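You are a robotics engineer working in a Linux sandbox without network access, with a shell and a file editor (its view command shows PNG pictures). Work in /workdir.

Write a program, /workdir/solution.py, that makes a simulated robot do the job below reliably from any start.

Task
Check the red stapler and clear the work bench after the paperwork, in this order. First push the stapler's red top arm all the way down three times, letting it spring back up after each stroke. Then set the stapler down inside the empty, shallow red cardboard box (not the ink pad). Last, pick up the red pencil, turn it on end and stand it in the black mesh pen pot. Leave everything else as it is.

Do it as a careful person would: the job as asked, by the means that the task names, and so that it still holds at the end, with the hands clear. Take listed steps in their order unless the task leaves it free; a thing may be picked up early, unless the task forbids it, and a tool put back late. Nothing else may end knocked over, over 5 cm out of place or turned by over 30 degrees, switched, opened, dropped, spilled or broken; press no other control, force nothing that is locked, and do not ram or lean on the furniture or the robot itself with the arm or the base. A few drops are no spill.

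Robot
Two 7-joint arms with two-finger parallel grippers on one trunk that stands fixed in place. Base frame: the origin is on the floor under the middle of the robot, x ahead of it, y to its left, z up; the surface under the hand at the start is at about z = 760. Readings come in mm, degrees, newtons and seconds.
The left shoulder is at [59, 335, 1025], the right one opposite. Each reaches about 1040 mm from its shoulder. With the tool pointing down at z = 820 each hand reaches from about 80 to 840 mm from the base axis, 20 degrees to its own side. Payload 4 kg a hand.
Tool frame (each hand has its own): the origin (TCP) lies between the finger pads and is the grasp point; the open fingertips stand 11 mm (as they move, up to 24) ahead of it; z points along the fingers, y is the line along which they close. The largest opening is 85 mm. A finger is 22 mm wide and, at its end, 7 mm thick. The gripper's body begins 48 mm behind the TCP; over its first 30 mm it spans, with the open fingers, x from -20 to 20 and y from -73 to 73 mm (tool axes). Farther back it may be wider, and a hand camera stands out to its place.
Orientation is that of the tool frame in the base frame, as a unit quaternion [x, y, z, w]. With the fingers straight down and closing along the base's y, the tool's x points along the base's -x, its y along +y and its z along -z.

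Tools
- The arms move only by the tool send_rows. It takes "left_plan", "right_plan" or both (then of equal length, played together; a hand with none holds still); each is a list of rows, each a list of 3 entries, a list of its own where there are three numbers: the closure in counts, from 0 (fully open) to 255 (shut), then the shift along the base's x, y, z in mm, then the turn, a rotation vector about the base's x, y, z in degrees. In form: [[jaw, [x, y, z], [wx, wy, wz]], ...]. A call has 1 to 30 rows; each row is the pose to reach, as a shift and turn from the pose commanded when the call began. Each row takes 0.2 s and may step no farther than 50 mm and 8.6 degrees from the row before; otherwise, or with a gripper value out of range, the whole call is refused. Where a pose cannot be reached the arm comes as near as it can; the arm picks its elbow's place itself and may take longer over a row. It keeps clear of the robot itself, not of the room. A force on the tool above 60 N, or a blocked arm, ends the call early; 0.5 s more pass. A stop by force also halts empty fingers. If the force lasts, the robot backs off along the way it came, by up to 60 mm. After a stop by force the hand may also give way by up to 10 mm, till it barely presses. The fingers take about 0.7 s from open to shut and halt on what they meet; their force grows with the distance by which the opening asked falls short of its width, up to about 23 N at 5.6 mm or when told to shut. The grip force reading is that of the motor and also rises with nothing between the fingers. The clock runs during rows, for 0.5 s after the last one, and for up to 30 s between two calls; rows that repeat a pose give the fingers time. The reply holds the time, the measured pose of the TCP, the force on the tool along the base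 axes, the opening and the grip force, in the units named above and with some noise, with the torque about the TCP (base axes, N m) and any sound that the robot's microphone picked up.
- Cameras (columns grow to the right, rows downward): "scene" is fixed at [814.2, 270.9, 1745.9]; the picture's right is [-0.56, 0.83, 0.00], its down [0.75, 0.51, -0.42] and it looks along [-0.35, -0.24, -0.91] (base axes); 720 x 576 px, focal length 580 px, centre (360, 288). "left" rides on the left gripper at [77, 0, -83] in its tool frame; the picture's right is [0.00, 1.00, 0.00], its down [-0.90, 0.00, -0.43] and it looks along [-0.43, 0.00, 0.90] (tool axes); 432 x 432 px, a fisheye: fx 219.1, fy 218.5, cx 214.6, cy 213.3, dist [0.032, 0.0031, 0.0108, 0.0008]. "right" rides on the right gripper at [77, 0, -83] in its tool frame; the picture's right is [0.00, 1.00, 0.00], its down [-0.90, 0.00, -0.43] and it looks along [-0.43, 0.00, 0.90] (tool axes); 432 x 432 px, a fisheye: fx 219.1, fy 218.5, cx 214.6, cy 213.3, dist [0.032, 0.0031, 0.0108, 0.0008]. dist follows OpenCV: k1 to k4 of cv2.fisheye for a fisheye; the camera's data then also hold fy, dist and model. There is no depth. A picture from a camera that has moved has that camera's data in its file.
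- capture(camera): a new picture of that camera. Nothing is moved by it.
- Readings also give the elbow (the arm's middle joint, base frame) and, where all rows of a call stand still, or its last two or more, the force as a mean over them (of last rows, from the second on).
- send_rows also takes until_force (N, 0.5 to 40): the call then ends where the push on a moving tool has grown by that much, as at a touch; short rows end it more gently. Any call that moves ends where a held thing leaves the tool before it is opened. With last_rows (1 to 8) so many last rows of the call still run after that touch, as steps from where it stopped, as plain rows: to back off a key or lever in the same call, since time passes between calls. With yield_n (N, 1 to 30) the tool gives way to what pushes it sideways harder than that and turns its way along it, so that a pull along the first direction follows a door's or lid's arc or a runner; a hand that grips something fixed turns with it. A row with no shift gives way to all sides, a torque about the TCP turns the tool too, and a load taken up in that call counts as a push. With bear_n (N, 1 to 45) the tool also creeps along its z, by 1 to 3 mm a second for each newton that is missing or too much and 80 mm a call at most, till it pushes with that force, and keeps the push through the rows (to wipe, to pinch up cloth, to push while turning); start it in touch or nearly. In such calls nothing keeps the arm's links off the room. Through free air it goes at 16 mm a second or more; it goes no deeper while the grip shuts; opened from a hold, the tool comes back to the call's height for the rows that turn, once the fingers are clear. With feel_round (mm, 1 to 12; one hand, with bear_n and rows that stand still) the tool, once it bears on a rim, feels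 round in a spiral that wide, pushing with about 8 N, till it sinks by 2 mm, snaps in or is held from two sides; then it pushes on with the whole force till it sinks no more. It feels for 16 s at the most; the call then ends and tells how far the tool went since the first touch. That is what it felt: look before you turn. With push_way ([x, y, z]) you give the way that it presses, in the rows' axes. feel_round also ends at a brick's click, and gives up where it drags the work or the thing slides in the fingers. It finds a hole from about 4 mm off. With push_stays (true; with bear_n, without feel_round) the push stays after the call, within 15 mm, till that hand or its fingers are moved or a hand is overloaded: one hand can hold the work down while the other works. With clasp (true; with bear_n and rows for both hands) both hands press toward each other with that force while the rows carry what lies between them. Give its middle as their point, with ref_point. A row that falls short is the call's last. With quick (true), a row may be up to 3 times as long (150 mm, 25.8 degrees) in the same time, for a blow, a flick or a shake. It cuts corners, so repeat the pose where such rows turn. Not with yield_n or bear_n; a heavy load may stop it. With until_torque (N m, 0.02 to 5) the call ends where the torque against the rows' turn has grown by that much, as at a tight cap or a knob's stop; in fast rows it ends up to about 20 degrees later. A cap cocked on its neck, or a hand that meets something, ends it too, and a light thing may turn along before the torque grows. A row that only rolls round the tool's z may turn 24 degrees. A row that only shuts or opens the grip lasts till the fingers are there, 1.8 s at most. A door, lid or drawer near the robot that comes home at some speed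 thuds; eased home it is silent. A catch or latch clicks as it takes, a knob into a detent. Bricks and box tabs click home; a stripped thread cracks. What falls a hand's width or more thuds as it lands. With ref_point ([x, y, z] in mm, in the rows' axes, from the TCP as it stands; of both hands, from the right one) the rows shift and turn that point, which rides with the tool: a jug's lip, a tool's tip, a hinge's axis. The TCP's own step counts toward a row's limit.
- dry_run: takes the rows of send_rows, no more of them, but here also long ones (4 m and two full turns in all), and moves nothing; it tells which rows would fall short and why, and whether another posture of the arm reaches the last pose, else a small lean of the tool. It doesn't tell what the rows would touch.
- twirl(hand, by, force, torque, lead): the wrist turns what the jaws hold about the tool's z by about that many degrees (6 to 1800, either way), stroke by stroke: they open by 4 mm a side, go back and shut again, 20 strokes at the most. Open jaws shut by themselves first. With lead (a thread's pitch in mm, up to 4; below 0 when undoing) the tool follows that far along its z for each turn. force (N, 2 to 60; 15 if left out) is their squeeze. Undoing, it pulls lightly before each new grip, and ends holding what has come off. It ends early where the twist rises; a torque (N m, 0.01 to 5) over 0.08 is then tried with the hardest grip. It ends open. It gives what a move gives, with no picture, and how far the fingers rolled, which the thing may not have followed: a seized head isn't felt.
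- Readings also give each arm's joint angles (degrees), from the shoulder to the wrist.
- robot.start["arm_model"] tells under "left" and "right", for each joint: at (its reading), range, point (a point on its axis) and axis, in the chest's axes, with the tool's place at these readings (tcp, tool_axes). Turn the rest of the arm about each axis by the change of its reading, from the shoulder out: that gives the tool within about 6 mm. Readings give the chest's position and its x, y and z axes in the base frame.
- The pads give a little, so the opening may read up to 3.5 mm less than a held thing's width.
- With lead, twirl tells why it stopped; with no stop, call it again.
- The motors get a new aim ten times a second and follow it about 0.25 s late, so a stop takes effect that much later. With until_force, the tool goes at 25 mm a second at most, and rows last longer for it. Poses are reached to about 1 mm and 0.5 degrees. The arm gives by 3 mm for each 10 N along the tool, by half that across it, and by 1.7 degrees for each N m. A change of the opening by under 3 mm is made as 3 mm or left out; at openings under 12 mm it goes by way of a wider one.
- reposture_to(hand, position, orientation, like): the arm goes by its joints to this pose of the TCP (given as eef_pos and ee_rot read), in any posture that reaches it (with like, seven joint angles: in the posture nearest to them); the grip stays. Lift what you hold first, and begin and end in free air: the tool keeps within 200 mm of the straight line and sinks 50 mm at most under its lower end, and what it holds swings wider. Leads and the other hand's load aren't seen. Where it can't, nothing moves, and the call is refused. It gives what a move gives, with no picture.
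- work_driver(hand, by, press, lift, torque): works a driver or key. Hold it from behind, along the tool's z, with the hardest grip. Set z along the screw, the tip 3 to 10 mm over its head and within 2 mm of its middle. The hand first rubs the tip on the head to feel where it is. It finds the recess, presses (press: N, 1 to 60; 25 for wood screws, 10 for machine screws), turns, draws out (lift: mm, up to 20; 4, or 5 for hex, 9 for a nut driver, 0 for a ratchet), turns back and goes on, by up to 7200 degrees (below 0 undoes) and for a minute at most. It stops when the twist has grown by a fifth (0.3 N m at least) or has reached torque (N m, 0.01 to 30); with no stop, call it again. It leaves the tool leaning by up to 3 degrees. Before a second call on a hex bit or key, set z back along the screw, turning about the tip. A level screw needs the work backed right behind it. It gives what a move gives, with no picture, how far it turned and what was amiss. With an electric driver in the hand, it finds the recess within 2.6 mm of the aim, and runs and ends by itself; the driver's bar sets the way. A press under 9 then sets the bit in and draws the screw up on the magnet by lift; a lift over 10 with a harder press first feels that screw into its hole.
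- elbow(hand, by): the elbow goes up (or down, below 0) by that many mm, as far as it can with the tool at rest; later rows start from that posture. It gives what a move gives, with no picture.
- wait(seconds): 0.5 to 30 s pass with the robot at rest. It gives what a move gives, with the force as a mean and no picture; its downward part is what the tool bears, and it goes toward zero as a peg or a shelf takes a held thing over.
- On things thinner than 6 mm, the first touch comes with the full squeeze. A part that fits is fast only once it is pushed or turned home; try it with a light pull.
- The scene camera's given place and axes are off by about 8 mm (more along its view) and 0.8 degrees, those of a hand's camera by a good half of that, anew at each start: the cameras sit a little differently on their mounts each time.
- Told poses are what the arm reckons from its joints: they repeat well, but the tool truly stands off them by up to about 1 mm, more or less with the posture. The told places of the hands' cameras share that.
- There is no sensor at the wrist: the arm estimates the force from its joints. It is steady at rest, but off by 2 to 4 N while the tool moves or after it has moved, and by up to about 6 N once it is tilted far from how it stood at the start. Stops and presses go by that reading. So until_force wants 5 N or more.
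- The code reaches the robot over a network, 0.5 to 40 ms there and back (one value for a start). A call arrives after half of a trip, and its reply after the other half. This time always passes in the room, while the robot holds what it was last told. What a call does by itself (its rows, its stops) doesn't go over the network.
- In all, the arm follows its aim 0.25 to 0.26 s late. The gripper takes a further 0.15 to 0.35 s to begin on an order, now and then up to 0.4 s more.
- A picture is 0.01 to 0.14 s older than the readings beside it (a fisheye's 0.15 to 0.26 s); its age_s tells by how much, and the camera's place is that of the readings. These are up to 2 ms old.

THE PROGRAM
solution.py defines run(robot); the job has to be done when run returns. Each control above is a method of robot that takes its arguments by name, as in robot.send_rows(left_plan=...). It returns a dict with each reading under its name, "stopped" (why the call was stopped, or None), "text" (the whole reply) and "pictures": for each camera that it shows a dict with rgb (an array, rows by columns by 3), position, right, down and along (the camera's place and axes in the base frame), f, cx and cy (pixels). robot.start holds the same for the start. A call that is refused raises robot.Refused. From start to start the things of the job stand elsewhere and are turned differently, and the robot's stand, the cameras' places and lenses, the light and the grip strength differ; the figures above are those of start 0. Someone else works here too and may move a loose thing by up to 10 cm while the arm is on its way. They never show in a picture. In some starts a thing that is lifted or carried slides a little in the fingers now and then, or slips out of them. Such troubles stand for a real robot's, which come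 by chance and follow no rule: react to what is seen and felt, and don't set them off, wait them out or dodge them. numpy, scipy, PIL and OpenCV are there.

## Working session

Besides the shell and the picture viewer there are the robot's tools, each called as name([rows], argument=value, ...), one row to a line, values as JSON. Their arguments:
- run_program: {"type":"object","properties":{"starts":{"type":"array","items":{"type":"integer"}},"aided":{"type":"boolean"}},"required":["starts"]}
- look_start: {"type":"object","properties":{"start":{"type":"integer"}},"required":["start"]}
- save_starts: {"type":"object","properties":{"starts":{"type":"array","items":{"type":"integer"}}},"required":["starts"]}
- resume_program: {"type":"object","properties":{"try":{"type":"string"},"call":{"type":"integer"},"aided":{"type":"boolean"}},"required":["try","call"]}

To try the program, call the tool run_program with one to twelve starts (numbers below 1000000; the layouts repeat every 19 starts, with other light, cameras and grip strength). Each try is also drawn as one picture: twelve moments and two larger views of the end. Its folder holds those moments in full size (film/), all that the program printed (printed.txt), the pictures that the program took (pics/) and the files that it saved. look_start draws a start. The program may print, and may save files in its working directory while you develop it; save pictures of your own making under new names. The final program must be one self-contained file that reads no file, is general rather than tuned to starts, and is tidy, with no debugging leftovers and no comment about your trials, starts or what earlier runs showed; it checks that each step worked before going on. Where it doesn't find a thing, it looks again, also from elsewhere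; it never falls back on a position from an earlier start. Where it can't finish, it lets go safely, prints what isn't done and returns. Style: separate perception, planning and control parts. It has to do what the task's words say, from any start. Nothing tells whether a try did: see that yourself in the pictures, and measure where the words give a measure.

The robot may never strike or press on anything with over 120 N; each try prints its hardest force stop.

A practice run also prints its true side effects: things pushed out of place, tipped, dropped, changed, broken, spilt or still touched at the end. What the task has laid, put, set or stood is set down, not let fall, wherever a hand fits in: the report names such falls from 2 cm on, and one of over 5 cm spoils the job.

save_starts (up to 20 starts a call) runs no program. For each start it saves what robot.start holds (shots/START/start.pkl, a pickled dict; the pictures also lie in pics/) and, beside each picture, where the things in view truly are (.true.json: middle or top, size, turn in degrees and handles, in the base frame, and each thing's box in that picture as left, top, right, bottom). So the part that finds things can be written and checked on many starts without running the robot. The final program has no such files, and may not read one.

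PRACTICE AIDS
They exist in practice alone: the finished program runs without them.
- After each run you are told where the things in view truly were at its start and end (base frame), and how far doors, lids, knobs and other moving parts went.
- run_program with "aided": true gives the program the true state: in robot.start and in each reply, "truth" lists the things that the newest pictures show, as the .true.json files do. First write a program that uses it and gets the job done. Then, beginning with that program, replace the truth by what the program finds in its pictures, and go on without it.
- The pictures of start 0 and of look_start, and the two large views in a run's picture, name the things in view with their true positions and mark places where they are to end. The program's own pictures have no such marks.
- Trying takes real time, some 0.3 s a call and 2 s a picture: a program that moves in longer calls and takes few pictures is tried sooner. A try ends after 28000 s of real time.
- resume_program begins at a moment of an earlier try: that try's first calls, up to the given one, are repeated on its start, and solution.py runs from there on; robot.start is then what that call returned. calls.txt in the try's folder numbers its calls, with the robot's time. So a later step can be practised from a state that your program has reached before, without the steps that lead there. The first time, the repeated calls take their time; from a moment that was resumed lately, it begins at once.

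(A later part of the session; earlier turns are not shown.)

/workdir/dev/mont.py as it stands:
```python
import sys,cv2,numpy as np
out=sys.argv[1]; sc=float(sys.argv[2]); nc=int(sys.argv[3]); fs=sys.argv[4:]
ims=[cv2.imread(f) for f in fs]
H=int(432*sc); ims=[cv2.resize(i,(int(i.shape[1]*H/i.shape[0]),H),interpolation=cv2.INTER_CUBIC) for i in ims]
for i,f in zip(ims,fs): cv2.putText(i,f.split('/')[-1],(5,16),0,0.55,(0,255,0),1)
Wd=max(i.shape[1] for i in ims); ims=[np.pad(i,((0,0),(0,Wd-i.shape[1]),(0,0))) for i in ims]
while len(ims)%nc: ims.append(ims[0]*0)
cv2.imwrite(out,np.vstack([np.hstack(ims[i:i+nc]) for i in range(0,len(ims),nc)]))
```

View /workdir/dev/m.png

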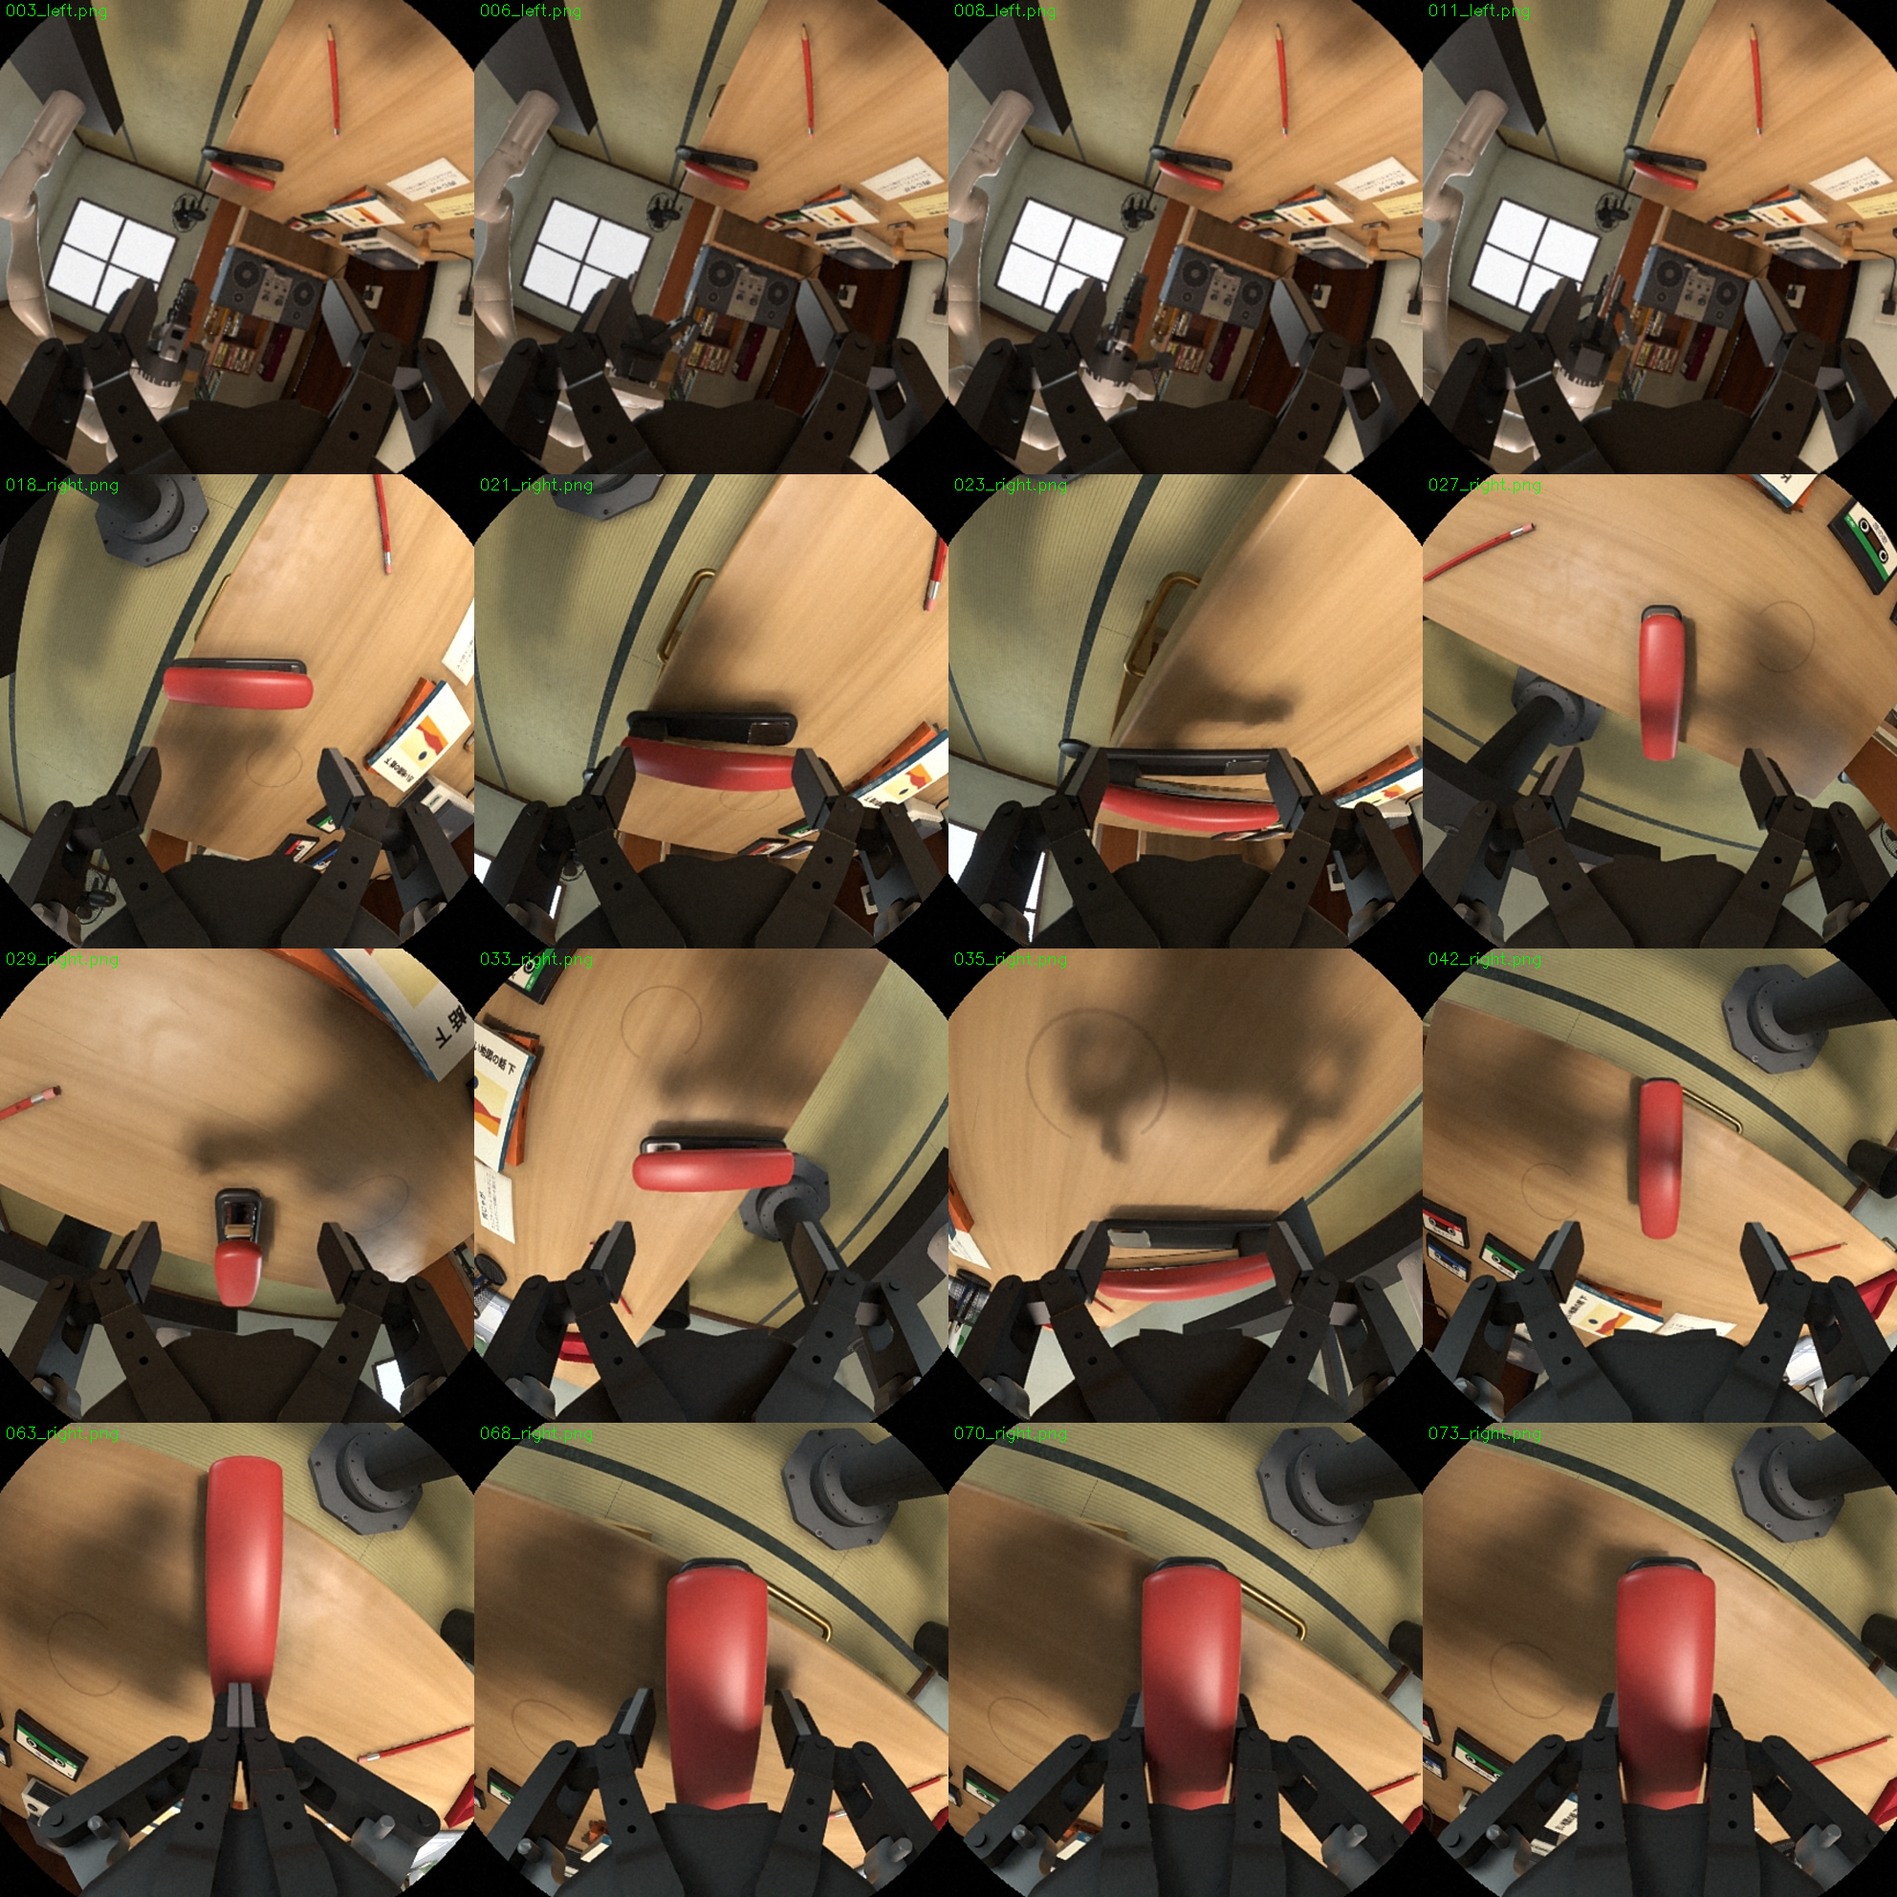

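```bash
cd /workdir; cat > dev/kin.py <<'E'
import numpy as np, pickle
from scipy.spatial.transform import Rotation as Rot
def rodr(a,t):
    K=np.array([[0,-a[2],a[1]],[a[2],0,-a[0]],[-a[1],a[0],0]])
    return np.eye(3)+np.sin(t)*K+(1-np.cos(t))*K@K
class Chain:
    def __init__(s,start,h):
        m=start['arm_model'][h]; C=np.array(start['chest axes']).T; o=np.array(start['chest position'])
        s.q0=np.radians(m['at']); s.lim=np.radians(m['range'])
        s.pt=np.array(m['point'])@C.T+o; s.ax=np.array(m['axis'])@C.T; s.ax/=np.linalg.norm(s.ax,axis=1)[:,None]
        s.tcp=C@m['tcp']+o; s.R=C@np.array(m['tool_axes']).T
    def fk(s,q):
        R=np.eye(3); t=np.zeros(3); P=[];A=[]
        for i in range(7):
            P.append(R@s.pt[i]+t); A.append(R@s.ax[i])
            Q=rodr(s.ax[i],q[i]-s.q0[i]); t=t+R@(s.pt[i]-Q@s.pt[i]); R=R@Q
        return R@s.tcp+t,R@s.R,np.array(P),np.array(A)
    def step(s,q,p,R,W=None,it=3):
        for _ in range(it):
            p0,R0,P,A=s.fk(q)
            J=np.vstack([np.cross(A,p-P).T/300,A.T])
            e=np.r_[(p-p0)/300,Rot.from_matrix(R@R0.T).as_rotvec()]
            Wm=np.ones(7) if W is None else W
            q=q+Wm*(J.T@np.linalg.solve((J*Wm)@J.T+1e-4*np.eye(6),e))
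        return q
if __name__=='__main__':
    st=pickle.load(open('shots/0/start.pkl','rb')); L=pickle.load(open('runs/003_start0/log.pkl','rb'))
    c=Chain(st,'right'); np.set_printoptions(precision=1,suppress=True,linewidth=200)
    q=np.radians(st['right_joint angles'])
    for tag,cam,r,last in L:
        qq=np.radians(last['right_joint angles']); p,R,P,A=c.fk(qq)
        pt=np.array(last['right_eef_pos']); Rt=Rot.from_quat(last['right_ee_rot']).as_matrix()
        p0,R0,_,_=c.fk(q); w=Rot.from_matrix(Rt@R0.T).as_rotvec()
        for k in range(1,21): q=c.step(q,p0+(pt-p0)*k/20,Rot.from_rotvec(w*k/20).as_matrix()@R0)
        print(tag,p-pt,np.degrees(Rot.from_matrix(R@Rt.T).magnitude()).round(2),np.degrees(qq),np.degrees(q))
        q=qq
E
python3 dev/kin.py
python3 - <<'E'
import cv2,numpy as np
ims=[]
for n in ['003','006','008','011']:
    im=cv2.imread(f'/workdir/runs/003_start0/pics/{n}_left.png')[230:400,100:250]
    im=(255*(im/255.)**0.5).astype('uint8')
    ims.append(cv2.resize(im,None,fx=3,fy=3,interpolation=cv2.INTER_CUBIC))
a=np.hstack(ims); ims=[]
for s,box in [(0,(130,40,280,210)),(8,(330,0,480,170)),(10,(250,0,400,170)),(1,(490,30,640,200))]:
    im=cv2.imread(f'/workdir/shots/{s}/pics/000_scene.png')[box[1]:box[3],box[0]:box[2]]
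    im=(255*(im/255.)**0.7).astype('uint8')
    ims.append(cv2.resize(im,None,fx=3,fy=3,interpolation=cv2.INTER_CUBIC))
cv2.imwrite('/workdir/dev/m.png',np.vstack([a,np.hstack(ims)]))
E
```

```text
hand_side [-0.3 -0.6  0. ] 0.11 [ -8.9  29.1 -43.9  77.7  20.   81.1 145.6] [ -8.9  29.1 -43.9  77.7  20.   81.  145.6]
hand_front [ 0.1 -0.3 -0. ] 0.08 [  2.9  25.1 -22.9  77.9   9.6  79.1  64.4] [  2.9  25.1 -23.   78.    9.6  79.   64.4]
hand_side2 [ 0.1 -0.1  0.2] 0.07 [ 14.9  23.2  -3.8  78.6   1.5  78.3 -18.4] [ 14.9  23.2  -3.9  78.6   1.5  78.3 -18.4]
hand_back [0.2 0.6 0.8] 0.11 [  27.    23.    14.7   79.2   -6.    78.4 -102.1] [  26.9   23.    14.6   79.3   -6.    78.4 -102.1]
st [-0.4 -0.4 -0.6] 0.11 [ -8.4  32.7 -26.5  88.9  15.7  62.3  96.1] [  38.3   35.8   48.8   90.8  -28.7   66.7 -225.2]
st [ 0.7 -0.9  0.3] 0.18 [ 13.1  35.7 -15.8 101.2  32.8  48.5  69.1] [ 13.3  35.7 -15.8 101.2  32.7  48.6  69.2]
st [ 0.4 -0.2 -0.2] 0.08 [ 27.6  41.1  -7.5 103.9  43.   46.5  51.2] [ 27.7  41.1  -7.5 103.9  42.9  46.6  51.2]
st [-0.6  0.2 -0.4] 0.13 [ 6.2 31.3 -3.4 91.4  2.1 57.4 17.7] [ 7.4 31.2 -1.7 91.4  1.2 57.4 18.5]
st [-0.  -0.2  0.5] 0.12 [13.4 58.7 -0.6 51.4  4.2 84.4 13.2] [13.5 58.9 -0.5 51.2  4.2 84.6 13.2]
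st [-0.2  0.4 -0.3] 0.18 [ 20.6  31.6  19.1  92.2 -11.9  58.2 -60. ] [ 21.3  31.6  20.1  92.3 -12.3  58.2 -59.7]
st [ 0.5 -0.5  0.4] 0.15 [ -3.2  49.1  10.1  79.1 -25.2  67.4 -38.3] [ -3.2  49.2  10.1  79.1 -25.2  67.5 -38.4]
st [-0.  -0.3 -0.5] 0.12 [-21.9  41.6 -51.5  90.2  34.6  65.3 170.8] [  34.8   35.6   42.7   92.6  -26.7   62.3 -136.5]
pressed [ 1.  -0.9 -0.2] 0.16 [-15.6  53.2 -48.8  85.   43.9  61.7 165. ] [-14.2  51.7 -45.5  85.3  40.9  59.9 166.9]
pregrasp [-0.1  0.2  0.4] 0.08 [-19.4  52.1 -47.1  97.1  46.7  52.5 161.2] [-19.5  52.2 -47.2  97.2  47.   52.5 161. ]
grasp [-0.4 -0.1  0.3] 0.1 [-19.5  51.9 -47.1  97.3  46.8  52.4 161. ] [-19.4  51.9 -47.   97.3  46.8  52.3 161.1]
lift [-0.5  0.   0.2] 0.01 [-19.5  51.3 -49.6  89.1  43.3  60.3 166.3] [-19.5  51.4 -49.6  89.   43.3  60.3 166.3]
```

View /workdir/dev/m.png

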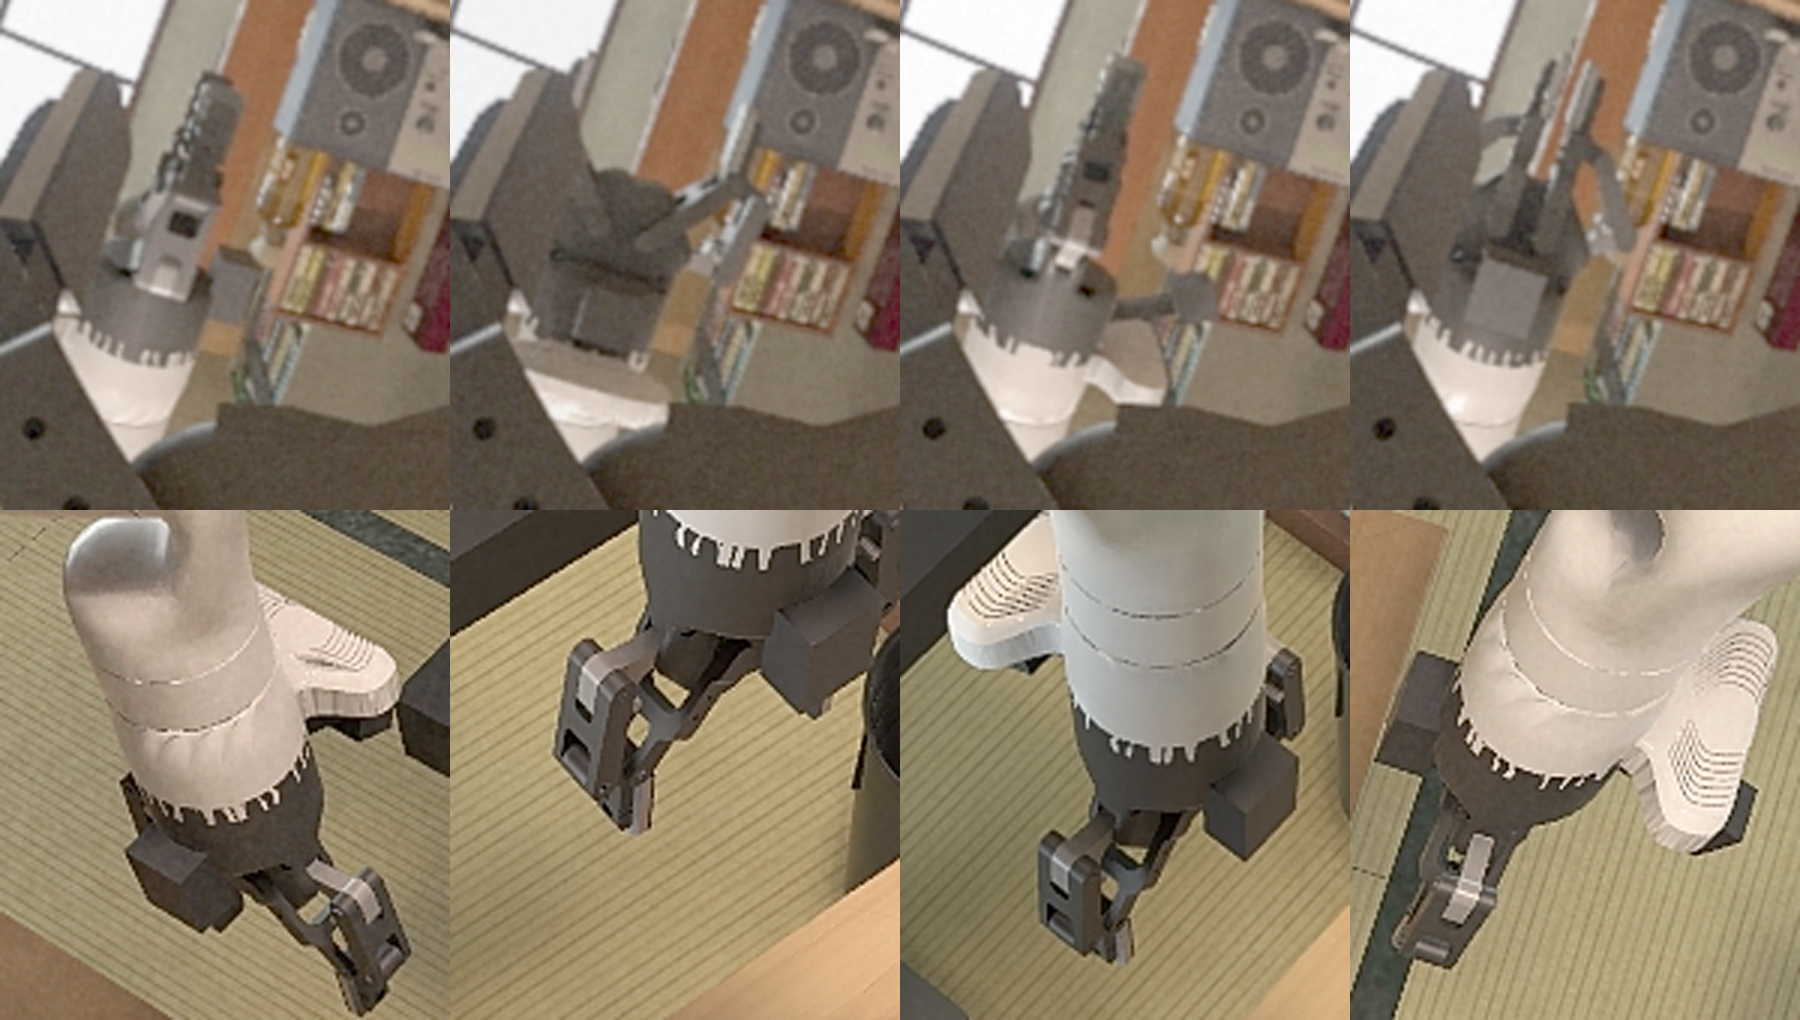

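```bash
cd /workdir; mkdir -p parts; cat > parts/a_geo.py <<'E'
import itertools
from dataclasses import dataclass, replace

import cv2
import numpy as np
from scipy import ndimage, optimize
from scipy.spatial.transform import Rotation

BENCH_Z = 760.0
UP = np.array([0.0, 0.0, 1.0])
HANDS = ("left", "right")
CAMERA_IN_TOOL = np.array([77.0, 0.0, -83.0])


def heading(yaw):
    """Level unit vector(s) for an angle from the base's x."""
    a = np.radians(yaw)
    return np.stack([np.cos(a), np.sin(a), np.zeros_like(a)], axis=-1)


def bearing(vector):
    return float(np.degrees(np.arctan2(vector[1], vector[0])))


def wrap(angle, period=360.0):
    return (angle + period / 2) % period - period / 2


def tool_axes(yaw, tilt):
    """Tool axes as columns. At tilt 0 the fingers point down and the camera's side faces
    yaw; a positive tilt swings the fingers towards that side. The jaws close level."""
    ahead = heading(yaw)
    c, s = np.cos(np.radians(tilt))[..., None], np.sin(np.radians(tilt))[..., None]
    x, z = c * ahead + s * UP, s * ahead - c * UP
    return np.stack([x, np.cross(z, x), z], axis=-1)


def pose_of(position, yaw, tilt=0.0):
    """A hand's pose is the array [x, y, z, yaw, tilt]."""
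    return np.array([*position, yaw, tilt], float)


def pose_with(point, in_tool, yaw, tilt=0.0):
    """The pose that puts a point riding with the tool at a point of the base frame."""
    return pose_of(point - tool_axes(yaw, tilt) @ in_tool, yaw, tilt)


def raised(pose, by):
    return pose + np.array([0.0, 0.0, by, 0.0, 0.0])
E
cat > parts/c_plan.py <<'E'


def block_points(xs, ys, zs):
    return np.array(list(itertools.product(xs, ys, zs)), float)


# Outline of a hand in its tool frame, without the fingers.
HAND_OUTLINE = np.vstack([
    block_points((-20, 20), (-73, -36, 0, 36, 73), (-48, -78)),     # palm and knuckles
    block_points((-38, 38), (-38, 0, 38), (-85, -130)),             # body
    block_points((-66,), (-18, 18), (-85, -135)),                   # block opposite the camera
    block_points((60, 95), (-20, 20), (-80, -110)),                 # camera
    block_points((92,), (-50, 0, 50), (-145, -180)),                # housing above the camera
    block_points((-48, 48), (-48, 48), (-200, -260, -330)),         # wrist
])


@dataclass
class Obstacle:
    """An upright block on the bench with rounded plan corners."""
    centre: np.ndarray
    yaw: float
    half_length: float
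    half_width: float
    rounding: float
    top: float

    def distance(self, points):
        offset = points[..., :2] - self.centre[:2]
        along = np.abs(offset @ heading(self.yaw)[:2]) - self.half_length
        across = np.abs(offset @ heading(self.yaw + 90)[:2]) - self.half_width
        beside = np.hypot(np.maximum(along, 0), np.maximum(across, 0)) - self.rounding
        return np.maximum(beside, points[..., 2] - self.top)


class Kinematics:
    """One arm's chain, worked out for many postures at once."""

    def __init__(self, start, hand):
        model = start["arm_model"][hand]
        chest, origin = np.array(start["chest axes"]), np.array(start["chest position"])
        self.zero = np.radians(model["at"])
        self.limits = np.radians(model["range"])
        self.points = np.array(model["point"]) @ chest + origin
        self.axes = np.array(model["axis"]) @ chest
        self.axes /= np.linalg.norm(self.axes, axis=1, keepdims=True)
        self.tcp = np.array(model["tcp"]) @ chest + origin
        self.tool = (np.array(model["tool_axes"]) @ chest).T
        self.shoulder = self.points[1]

    def forward(self, joints):
        """TCP, tool axes, and each joint's point and axis."""
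        turn = np.tile(np.eye(3), (len(joints), 1, 1))
        shift = np.zeros((len(joints), 3))
        points, axes = [], []
        for i, (point, axis) in enumerate(zip(self.points, self.axes)):
            points.append(turn @ point + shift)
            axes.append(turn @ axis)
            angle = (joints[:, i] - self.zero[i])[:, None, None]
            cross = np.cross(np.eye(3), axis)
            turn = turn @ (np.eye(3) + np.sin(angle) * cross + (1 - np.cos(angle)) * cross @ cross)
            shift = points[-1] - turn @ point
        return turn @ self.tcp + shift, turn @ self.tool, np.stack(points, 1), np.stack(axes, 1)

    def follow(self, joints, position, rotation):
        """Least joint motion to a nearby pose, as the arm itself moves. Also gives what is
        left of the way and the joints' points."""
        for _ in range(3):
            tcp, tool, points, axes = self.forward(joints)
            swing = np.cross(tool, rotation, axis=1).sum(axis=2) / 2
            error = np.hstack([(position - tcp) / 300, swing])
            columns = np.concatenate([np.cross(axes, tcp[:, None] - points) / 300, axes], axis=2)
            normal = columns.transpose(0, 2, 1) @ columns + 1e-3 * np.eye(6)
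            joints = joints + (columns @ np.linalg.solve(normal, error[..., None]))[..., 0]
        return joints, 300 * np.linalg.norm(error, axis=1), points

    def skeleton(self, joints):
        """Points along the arm from the elbow to the TCP."""
        tcp, _, points, _ = self.forward(joints)
        elbow, wrist = points[:, 3], points[:, 5]
        return np.stack([a + (b - a) * t for a, b in ((elbow, wrist), (wrist, tcp))
                         for t in (0.0, 0.25, 0.5, 0.75, 1.0)], axis=1)


class Planner:
    """Picks among routes (lists of poses) by playing them on the arms' models."""

    JOINT_MARGIN = 6.0
    LEAST_ELBOW_BEND = 20.0
    ARM_SPACING = 165.0
    CLEARANCE = 8.0
    CLUTTER_HEIGHT = 30.0
    SIDE_LIMIT = 580.0

    def __init__(self, start):
        self.chains = {hand: Kinematics(start, hand) for hand in HANDS}

    def choose(self, hand, state, routes, costs=None, obstacles=(), load=None, other_arm=True):
        """The cheapest route that can be driven, as (index, route, cost), or None. The
        route's yaws are unwrapped the way round that the wrist has to go."""
        routes = np.array(routes, float)
        start = state.pose(hand)
        costs = np.zeros(len(routes)) if costs is None else np.array(costs, float)
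        origin = np.arange(len(routes))
        routes = np.concatenate([np.tile(start, (len(routes), 1, 1)), routes], axis=1)
        for leg in range(1, routes.shape[1]):
            turn = wrap(routes[:, leg, 3] - routes[:, leg - 1, 3])
            routes[:, leg, 3] = routes[:, leg - 1, 3] + turn
            wide = np.abs(turn) > 15
            other_way = routes[wide]
            other_way[:, leg, 3] -= 360 * np.sign(turn[wide])
            keep = np.abs(other_way[:, leg, 3] - start[3]) < 350
            routes = np.concatenate([routes, other_way[keep]])
            origin = np.concatenate([origin, origin[wide][keep]])
        neighbour = None
        if other_arm:
            other = other_hand(hand)
            neighbour = self.chains[other].skeleton(state.joints(other)[None])[0]
        total = costs[origin] + self.play(hand, state.joints(hand), routes, obstacles, load, neighbour)
        best = int(np.argmin(total))
        if not np.isfinite(total[best]):
            return None
        return int(origin[best]), routes[best, 1:], float(total[best])

    def play(self, hand, joints, routes, obstacles, load, neighbour):
        """Cost of each route: infinite where it cannot be driven, low where it is easy."""
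        chain = self.chains[hand]
        joints = np.tile(joints, (len(routes), 1))
        alive = np.arange(len(routes))
        cost, strain = np.zeros(len(routes)), np.zeros(len(routes))
        allowed = None
        for leg in range(1, routes.shape[1]):
            way = routes[:, leg] - routes[:, leg - 1]
            steps = max(row_count(w, 40.0, 8.0) for w in way[alive])
            for step in range(0 if leg == 1 else 1, steps + 1):
                poses = routes[alive, leg - 1] + way[alive] * step / steps
                rotation = tool_axes(poses[:, 3], poses[:, 4])
                moved, error, points = chain.follow(joints[alive], poses[:, :3], rotation)
                travel = np.degrees(np.abs(moved - joints[alive])).max(axis=1)
                joints[alive] = moved
                room = self.room(chain, moved, poses, rotation, points, obstacles, load, neighbour)
                if allowed is None:
                    allowed = np.minimum(room[0] - 1.0, 0.0)    # a tight start may be left
                cost[alive] += travel / 200
                tight = np.clip(1 - room / np.array([25.0, 25.0, 60.0, 15.0, 40.0]), 0, None)
                strain[alive] = np.maximum(strain[alive], (tight ** 2).sum(axis=1))
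                alive = alive[(room >= allowed).all(axis=1) & (error < 3.0) & (travel < 30.0)]
                if not len(alive):
                    return np.full(len(routes), np.inf)
        total = np.full(len(routes), np.inf)
        total[alive] = cost[alive] + 3 * strain[alive]
        return total

    def room(self, chain, joints, poses, rotation, points, obstacles, load, neighbour):
        """What is left of the margins to joint ends, full stretch, the other arm, things on
        the bench, and the room's sides."""
        count = len(joints)
        to_end = np.minimum(joints - chain.limits[:, 0], chain.limits[:, 1] - joints)
        to_end = np.degrees(to_end).min(axis=1) - self.JOINT_MARGIN
        bend = np.degrees(joints[:, 3]) - self.LEAST_ELBOW_BEND
        spacing = np.full(count, np.inf)
        if neighbour is not None:
            gaps = chain.skeleton(joints)[:, :, None] - neighbour
            spacing = np.linalg.norm(gaps, axis=3).min(axis=(1, 2)) - self.ARM_SPACING
        outline = HAND_OUTLINE if load is None else np.vstack([HAND_OUTLINE, load])
        outline = outline @ rotation.transpose(0, 2, 1) + poses[:, None, :3]
        clear = outline[:, :len(HAND_OUTLINE), 2].min(axis=1) - BENCH_Z - self.CLUTTER_HEIGHT
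        for obstacle in obstacles:
            clear = np.minimum(clear, obstacle.distance(outline).min(axis=1))
        sides = self.SIDE_LIMIT - np.abs(points[:, 3:, 1]).max(axis=1)
        sides = np.minimum(sides, points[:, 3, 2] - BENCH_Z - 250)
        return np.stack([to_end, bend, spacing, clear - self.CLEARANCE, sides], axis=1)


def other_hand(hand):
    return HANDS[1 - HANDS.index(hand)]


def row_count(way, step, turn):
    return int(max(1, np.ceil(np.linalg.norm(way[:3]) / step), np.ceil(np.hypot(*way[3:]) / turn)))
E
cat > parts/d_ctrl.py <<'E'


class Stopped(Exception):
    """A move ended early."""


class Arms:
    """Drives the hands and keeps the newest readings."""

    ROWS_PER_CALL = 20

    def __init__(self, robot):
        self.robot = robot
        self.reply = robot.start
        self.jaw = {hand: 0 for hand in HANDS}

    def frame(self, hand):
        return (np.array(self.reply[hand + "_eef_pos"], float),
                Rotation.from_quat(self.reply[hand + "_ee_rot"]).as_matrix())

    def pose(self, hand):
        position, axes = self.frame(hand)
        return pose_of(position, np.degrees(np.arctan2(axes[0, 1], -axes[1, 1])),
                       np.degrees(np.arctan2(axes[2, 0], -axes[2, 2])))

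    def joints(self, hand):
        return np.radians(self.reply[hand + "_joint angles"])

    def opening(self, hand):
        return self.reply[hand + "_opening"]

    def push(self, hand):
        return self.reply[hand + "_wrist_force"][2]

    def send(self, hand, rows, **options):
        plan = [[self.jaw[hand], [float(v) for v in shift], [float(v) for v in turn]]
                for shift, turn in rows]
        self.reply = self.robot.send_rows(**{hand + "_plan": plan}, **options)
        return self.reply["stopped"]

    def drive(self, hand, route, step=40.0, turn=8.0, **options):
        """Go through the poses of a route. Gives why it was stopped, or None."""
        here = self.pose(hand)
        route = np.array(route, float)
        poses = []
        for goal in route:
            count = row_count(goal - here, step, turn)
            poses += [here + (goal - here) * k / count for k in range(1, count + 1)]
            here = goal
        calls = int(np.ceil(len(poses) / self.ROWS_PER_CALL))
        for part in np.array_split(np.array(poses), calls):
            position, axes = self.frame(hand)
            turns = Rotation.from_matrix(tool_axes(part[:, 3], part[:, 4]) @ axes.T)
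            stopped = self.send(hand, zip(part[:, :3] - position, turns.as_rotvec(degrees=True)), **options)
            if stopped:
                return stopped
        return None

    def shift(self, hand, by, step=10.0, rest=0, **options):
        """Move the commanded pose by a vector, whatever the tool bears on."""
        by = np.array(by, float)
        count = int(max(1, np.ceil(np.linalg.norm(by) / step)))
        rows = [(by * min(k, count) / count, np.zeros(3)) for k in range(1, count + rest + 1)]
        return self.send(hand, rows, **options)

    def set_jaws(self, hand, opening):
        self.jaw[hand] = int(np.clip(round(255 * (1 - opening / 85.0)), 0, 255))
        self.shift(hand, (0, 0, 0), rest=1)
E
cat > dev/e3.py <<'E'
import pickle
def find(truth,name,key='centre'):
    for t in truth:
        if t['name']==name and key in t: return t
class J:
    def __init__(s,robot):
        s.r=robot; s.a=Arms(robot); s.p=Planner(robot.start); s.log=[]; s.T={}; s.upd(robot.start['truth'])
    def upd(s,T):
        for n,k in [('stapler','centre'),('red card box','centre'),('pencil','centre'),('pen pot','top')]:
            t=find(T,n,k)
            if t:
                o=s.T.get(n)
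                if o and np.linalg.norm(np.array(o[k])-t[k])>2: print('   %.1f'%s.a.reply['time'],n,o[k],o['yaw'],'->',t[k],t['yaw'],t.get('tilt'))
                s.T[n]=t
    def cap(s,c,tag):
        r=s.r.capture(camera=c); s.log.append((tag,c,r,dict(s.a.reply,pictures=None))); s.upd(r['truth'])
    def go(s,h,routes,costs=None,tag='',**kw):
        c=s.p.choose(h,s.a,routes,costs)
        if c is None: print('NO ROUTE',h,tag); raise Stopped()
        st=s.a.drive(h,c[1],**kw)
        e=s.a.pose(h)-c[1][-1]; e[3]=wrap(e[3])
        if st or np.abs(e).max()>2.5: print('%.1f'%s.a.reply['time'],tag,h,'STOP',st,e.round(1),s.a.reply[h+'_joint angles'],s.a.opening(h))
        if 'heard' in s.a.reply: print(tag,'heard',s.a.reply['heard'])
        s.upd(s.a.reply['truth'])
        return c
    def park(s,h):
        sg=1 if h=='left' else -1; p=s.a.pose(h); p[2]=max(p[2],960)
        s.go(h,[[p,pose_of([400,sg*400,1060],sg*-90)]],tag='park')
    def calib(s,h):
        sg=1 if h=='left' else -1
        for tag,P,y,t in [('c1',[700,sg*60,1040],-sg*100,10),('c2',[660,sg*100,1000],-sg*10,40),('c3',[700,sg*120,1020],sg*60,5)]:
            s.go(h,[[pose_with(np.array(P,float),CAMERA_IN_TOOL,y,t)]],tag=tag); s.cap(h,tag)
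    def near(s,p): return min(HANDS,key=lambda h:np.linalg.norm(s.p.chains[h].shoulder[:2]-np.array(p)[:2]))
    def rel(s,h,n):
        t=s.T[n]; p,R=s.a.frame(h); print('   in hand',n,(R.T@(np.array(t['centre'])-p)).round(1),'tilt',t['tilt'],'yaw',round(wrap(t['yaw']-s.a.pose(h)[3]),1),'op',s.a.opening(h),'t',s.a.reply['time'])
    def stapler(s):
        for att in range(5):
            box=s.T['red card box']; t=s.T['stapler']; c=np.array(t['centre']); bc=np.array(box['centre'])
            if np.linalg.norm((c-bc)[:2])<15: return
            hb=s.near(bc); h=hb if np.linalg.norm(s.p.chains[hb].shoulder[:2]-c[:2])<680 else s.near(c)
            for k in range(3):
                t=s.T['stapler']; c=np.array(t['centre'])
                s.go(h,[[pose_of([c[0],c[1],z],t['yaw']+f,tl) for z in (940,880)] for f in(0,180) for tl in (0,15)],[0,3,0.5,3.5],tag='hover'); s.cap(h,'stapler_hover')
                if np.linalg.norm(np.array(s.T['stapler']['centre'])-c)<3: break
            s.a.set_jaws(h,65); P=s.a.pose(h); P[2]=c[2]+14
            s.go(h,[[P]],tag='down'); s.a.set_jaws(h,0); s.cap(h,'stapler_grasp'); s.rel(h,'stapler')
            s.go(h,[[raised(P,45)]],tag='lift',step=15); s.cap(h,'stapler_lift'); s.rel(h,'stapler')
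            if s.a.opening(h)>20:
                direct=np.linalg.norm(s.p.chains[h].shoulder[:2]-bc[:2])<690
                for k in range(3):
                    box=s.T['red card box']; bc=np.array(box['centre'])
                    if direct: goal=bc; ys=[box['yaw']+90,box['yaw']-90]
                    else:
                        pc=np.array(s.T['pencil']['centre']); pd=heading(s.T['pencil']['yaw']); ys=[0,180]
                        cand=[np.array([x,y,0]) for x in (560,590,620) for y in range(-60,61,20)]
                        goal=max(cand,key=lambda g:min(min(np.linalg.norm((g+[u,0,0]-pc-pd*v)[:2]) for u in(-60,0,60) for v in(-80,-40,0,40,80)),np.linalg.norm((g-bc)[:2])-100))
                    s.go(h,[[pose_of([goal[0],goal[1],P[2]+45],y,P[4])] for y in ys],tag='carry',step=20,turn=6); s.cap(h,'stapler_carried'); s.rel(h,'stapler')
                    if s.a.opening(h)<20 or np.linalg.norm(np.array(s.T['red card box']['centre'])-bc)<3: break
                if s.a.opening(h)>20:
                    st=s.a.shift(h,[0,0,-55],until_force=6); print('   set down',s.a.pose(h).round(1),st and st[:60]); s.rel(h,'stapler')
            s.a.set_jaws(h,62); s.go(h,[[raised(s.a.pose(h),90)]],tag='up'); s.a.set_jaws(h,85); s.cap(h,'stapler_left'); s.park(h); s.cap('scene','after_stapler')
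    def pencil(s):
        for att in range(3):
            h='right'; o='left'; pot=np.array(s.T['pen pot']['top'])
            b=bearing(pot-s.p.chains[o].shoulder)
            s.go(o,[[pose_with(pot+[0,0,310],CAMERA_IN_TOOL,b,40)]],tag='pot top'); s.cap(o,'pot_top'); s.park(o)
            for k in range(3):
                t=s.T['pencil']; c=np.array(t['centre']); R=[]
                for f in (0,180):
                    g=pose_with(c+heading(t['yaw']+f)*60,np.array([6,0,21.]),t['yaw']+f,-15); R.append([raised(g,150),raised(g,70)])
                ch=s.go(h,R,[abs(wrap(t['yaw']+f-30))/100 for f in (0,180)],tag='pencil hover'); s.cap(h,'pencil_hover')
                if np.linalg.norm(np.array(s.T['pencil']['centre'])-c)<3: break
            s.a.set_jaws(h,28); s.go(h,[[raised(ch[1][-1],-55)]]); st=s.a.shift(h,[0,0,-22],until_force=5); print('   table',s.a.pose(h).round(1),st and st[:50])
            s.a.shift(h,[0,0,1.5]); s.a.set_jaws(h,0); s.cap(h,'pencil_grasp'); s.rel(h,'pencil')
            P=raised(s.a.pose(h),40); s.go(h,[[P]],tag='plift',step=15); s.cap(h,'pencil_lift'); s.rel(h,'pencil')
            tip=np.array([6,0,21.])+146*np.array([-np.cos(np.radians(15)),0,np.sin(np.radians(15))])
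            if s.a.opening(h)>2:
                pot=np.array(s.T['pen pot']['top']); b=bearing(pot-s.p.chains[h].shoulder)
                R=[[raised(P,60),pose_with(pot+[-150,-100,100],tip,b+d,67),pose_with(pot+[-100,-60,145],tip,b+d,67),pose_with(pot+[8,-12,145],tip,b+d,67)] for d in(-15,0,15)]
                s.go(h,R,tag='pcarry',step=20,turn=6); s.cap('scene','pencil_over'); s.rel(h,'pencil'); print('   q',s.a.reply[h+'_joint angles'])
            if s.a.opening(h)>2:
                y=s.a.pose(h)[3]; R=[];C=[]
                for d in (-25,0,25):
                    cp=pot+heading(y+90+d)*270+[0,0,290]
                    R.append([pose_with(cp,CAMERA_IN_TOOL,y+90+d,-30)]); C.append(abs(d)/30)
                    R.append([pose_with(cp,CAMERA_IN_TOOL,y-90+d,80)]); C.append(abs(d)/30+1)
                try: ch=s.go(o,R,C,tag='observe'); print('   obs',ch[0],ch[2]); s.cap(o,'pencil_side')
                except Stopped: pass
                s.cap(h,'pencil_own'); s.rel(h,'pencil')
                pot=np.array(s.T['pen pot']['top'])
                g=pose_with(pot+[19,-8,145],tip,y,67); s.go(h,[[g]]); 
                st=s.a.shift(h,[0,0,-155],until_force=5); print('   inserted',s.a.pose(h).round(1),g[2]-145,st and st[:90]); s.cap(o,'pencil_in'); s.rel(h,'pencil')
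                s.a.set_jaws(h,40); s.a.shift(h,-s.a.frame(h)[1][:,2]*60); s.cap(o,'pencil_done'); print(s.T['pencil'])
                s.park(o); s.park(h); s.cap('scene','end'); return
            s.a.set_jaws(h,85); s.park(h); s.cap('scene','pencil_lost')
def run(robot):
    j=J(robot)
    try:
        j.park('left'); j.calib('right'); j.park('right'); j.calib('left'); j.park('left'); j.cap('scene','parked')
        j.stapler(); j.pencil()
    except Stopped: pass
    finally: pickle.dump(j.log,open('log.pkl','wb'))
E
cat parts/a_geo.py parts/c_plan.py parts/d_ctrl.py dev/e3.py > solution.py
```

```text
(no output)
```

run_program(starts=[0], aided=true)

```text
start 0: the program ran to its end; ended at 144 s after 94 calls; force stops 0; side effects: none; picture: runs/004_start0/film.png
truly, at the start (base frame, mm): stapler arm middle [536.0, -260.0, 801.0], turned to -0.0 degrees (shut 0.0, open 9.0); stapler middle [537.0, -259.0, 776.0], turned -152.0 degrees; red box top [606.0, 310.0, 764.0], turned -45.0 degrees; pencil middle [572.0, -4.0, 764.0], turned 126.0 degrees; pen pot top [820.0, 150.0, 764.0], turned -90.0 degrees; red card box middle [606.0, 310.0, 773.0], turned -45.0 degrees; pen middle [808.0, 146.0, 825.0], turned -100.0 degrees; new paperback middle [808.0, -208.0, 782.0], turned -97.0 degrees; pen middle [825.0, 142.0, 824.0], turned -104.0 degrees; paperback book middle [805.0, -210.0, 768.0], turned -84.0 degrees; pen pot middle [820.0, 150.0, 809.0], turned -90.0 degrees; recipe card middle [795.0, -40.0, 761.0], turned -86.0 degrees; right bench drawer middle [689.0, -215.0, 645.0], slid to 0.0 (shut 0.0, open 320.0); cassette middle [795.0, -380.0, 764.0], turned -100.0 degrees
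truly, at the end (base frame, mm): stapler arm middle [605.0, 309.0, 805.0], turned to -0.0 degrees (shut 0.0, open 9.0); stapler middle [606.0, 310.0, 780.0], turned -135.0 degrees; pencil middle [835.0, 167.0, 839.0], turned 96.0 degrees; pen pot top [821.0, 150.0, 764.0], turned -90.0 degrees; red card box middle [604.0, 308.0, 773.0], turned -45.0 degrees
truly, parts that move: stapler arm turns from 0 (shut) to 9 (open) degrees: -0 at the start, -0 to -0 on the way, -0 at the end; right bench drawer slides from 0 (shut) to 320 (open) mm: 0 at the start, 0 to 0 on the way, 0 at the end; disc player play key slides from 0 (shut) to 2 (open) mm: -0 at the start, -0 to -0 on the way, -0 at the end; disc player skip key slides from 0 (shut) to 2 (open) mm: -0 at the start, -0 to -0 on the way, -0 at the end; disc player open catch slides from 0 (shut) to 6 (open) mm: -0 at the start, -0 to -0 on the way, -0 at the end
.4] tilt 0 yaw -179.8 op 34.7 t 54.9
   56.0 stapler [543.0, -256.0, 776.0] -152.0 -> [543.0, -257.0, 821.0] -152.0 0
   in hand stapler [-1.  -0.3 14.4] tilt 0 yaw -179.8 op 34.7 t 56.0
   60.2 stapler [543.0, -257.0, 821.0] -152.0 -> [621.0, 61.0, 818.0] -180.0 4
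   in hand stapler [ 0.9 -0.6 16.4] tilt 4 yaw 180.0 op 34.7 t 60.2
   set down [6.207e+02 6.050e+01 7.960e+02 1.000e-01 1.000e-01] stopped in row 6 (right hand): the force on the tool changed
   in hand stapler [  0.3  -0.5 -22. ] tilt 4 yaw 179.9 op 34.7 t 62.8
   65.5 stapler [621.0, 61.0, 818.0] -180.0 -> [621.0, 61.0, 776.0] 180.0 0
   in hand stapler [ 0.7  0.2 14.5] tilt 0 yaw 0.0 op 34.7 t 80.0
   81.2 stapler [620.0, 61.0, 776.0] 180.0 -> [620.0, 62.0, 820.0] 180.0 0
   in hand stapler [ 0.7  0.5 14.6] tilt 0 yaw 0.0 op 34.7 t 81.2
   84.4 stapler [620.0, 62.0, 820.0] 180.0 -> [608.0, 311.0, 818.0] -135.0 5
   in hand stapler [-2.2  0.5 17. ] tilt 5 yaw -0.0 op 34.7 t 84.4
   set down [ 6.072e+02  3.100e+02  7.981e+02 -1.349e+02  2.000e-01] stopped in row 5 (left hand): the force on the tool changed 
   in hand stapler [ -1.2   0.2 -19.9] tilt 5 yaw -0.1 op 34.7 t 86.9
   89.4 stapler [608.0, 311.0, 818.0] -135.0 -> [606.0, 310.0, 780.0] -135.0 0
   89.4 red card box [606.0, 310.0, 773.0] -45.0 -> [604.0, 308.0, 773.0] -45.0 0
   table [537.5  44.1 785.5 125.9 -15. ] stopped in row 3 (right hand): the force on the to
   in hand pencil [-51.    1.2  37.2] tilt 20 yaw 0.1 op 6.7 t 112.7
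   113.8 pencil [573.0, -3.0, 764.0] 126.0 -> [572.0, -4.0, 804.0] 126.0 19
   in hand pencil [-51.3   0.2  37.6] tilt 19 yaw 0.2 op 6.4 t 113.8
   122.2 pencil [572.0, -4.0, 804.0] 126.0 -> [840.0, 142.0, 993.0] 19.0 83
   in hand pencil [-52.3   0.4  37.6] tilt 83 yaw 1.5 op 6.4 t 122.2
   q [28.4, 53.8, -22.2, 58.1, -84.7, -28.9, 92.4]
   obs 5 2.798027554227982
   in hand pencil [-51.6   0.4  37.7] tilt 83 yaw 1.4 op 6.4 t 125.3
   126.1 pencil [840.0, 142.0, 994.0] 19.0 -> [853.0, 146.0, 993.0] 19.0 83
   inserted [838.5 142.1 911.3  17.5  67. ] 911.2614626138293 stopped in row 16 (right hand): the force on the tool changed by as much as was asked; the
   133.0 pencil [853.0, 146.0, 993.0] 19.0 -> [852.0, 146.0, 850.0] 18.0 82
   in hand pencil [-51.    0.2  36.8] tilt 82 yaw 0.5 op 6.4 t 133.0
   136.5 pencil [852.0, 146.0, 850.0] 18.0 -> [835.0, 167.0, 839.0] 96.0 83
{'name': 'pencil', 'centre': [835.0, 167.0, 839.0], 'size': [172.0, 8.0, 8.0], 'yaw': 96.0, 'tilt': 83, 'foot_top_z': [763.0, 914.0]}
```

```bash
cd /workdir; head -12 runs/004_start0/printed.txt | cut -c1-250; python3 dev/mont.py dev/m.png 0.75 6 $(ls runs/004_start0/pics/*.png | grep -v /000_ | grep -v scene)
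```

```text
   in hand stapler [ 0.5  0.1 14.3] tilt 0 yaw 179.8 op 34.7 t 39.6
   40.7 stapler [537.0, -259.0, 776.0] -152.0 -> [542.0, -256.0, 776.0] -151.0 0
   in hand stapler [ 5.2  0.4 61.1] tilt 0 yaw -179.3 op 29.1 t 40.7
41.7 carry right STOP stopped in row 1 (right hand): the held thing left the tool; the commanded pose is now the measured one [-8.160e+01 -3.177e+02  6.500e+00  2.770e+01  2.000e-01] [24.2, 37.9, 24.8, 96.5, -19.8, 49.7, 36.5] 0.0
   in hand stapler [ 4.6  0.6 65.5] tilt 0 yaw -179.7 op 0.0 t 41.7
   in hand stapler [-0.   0.1 14.4] tilt 0 yaw -179.8 op 34.7 t 54.9
   56.0 stapler [543.0, -256.0, 776.0] -152.0 -> [543.0, -257.0, 821.0] -152.0 0
   in hand stapler [-1.  -0.3 14.4] tilt 0 yaw -179.8 op 34.7 t 56.0
   60.2 stapler [543.0, -257.0, 821.0] -152.0 -> [621.0, 61.0, 818.0] -180.0 4
   in hand stapler [ 0.9 -0.6 16.4] tilt 4 yaw 180.0 op 34.7 t 60.2
   set down [6.207e+02 6.050e+01 7.960e+02 1.000e-01 1.000e-01] stopped in row 6 (right hand): the force on the tool changed
   in hand stapler [  0.3  -0.5 -22. ] tilt 4 yaw 179.9 op 34.7 t 62.8
```

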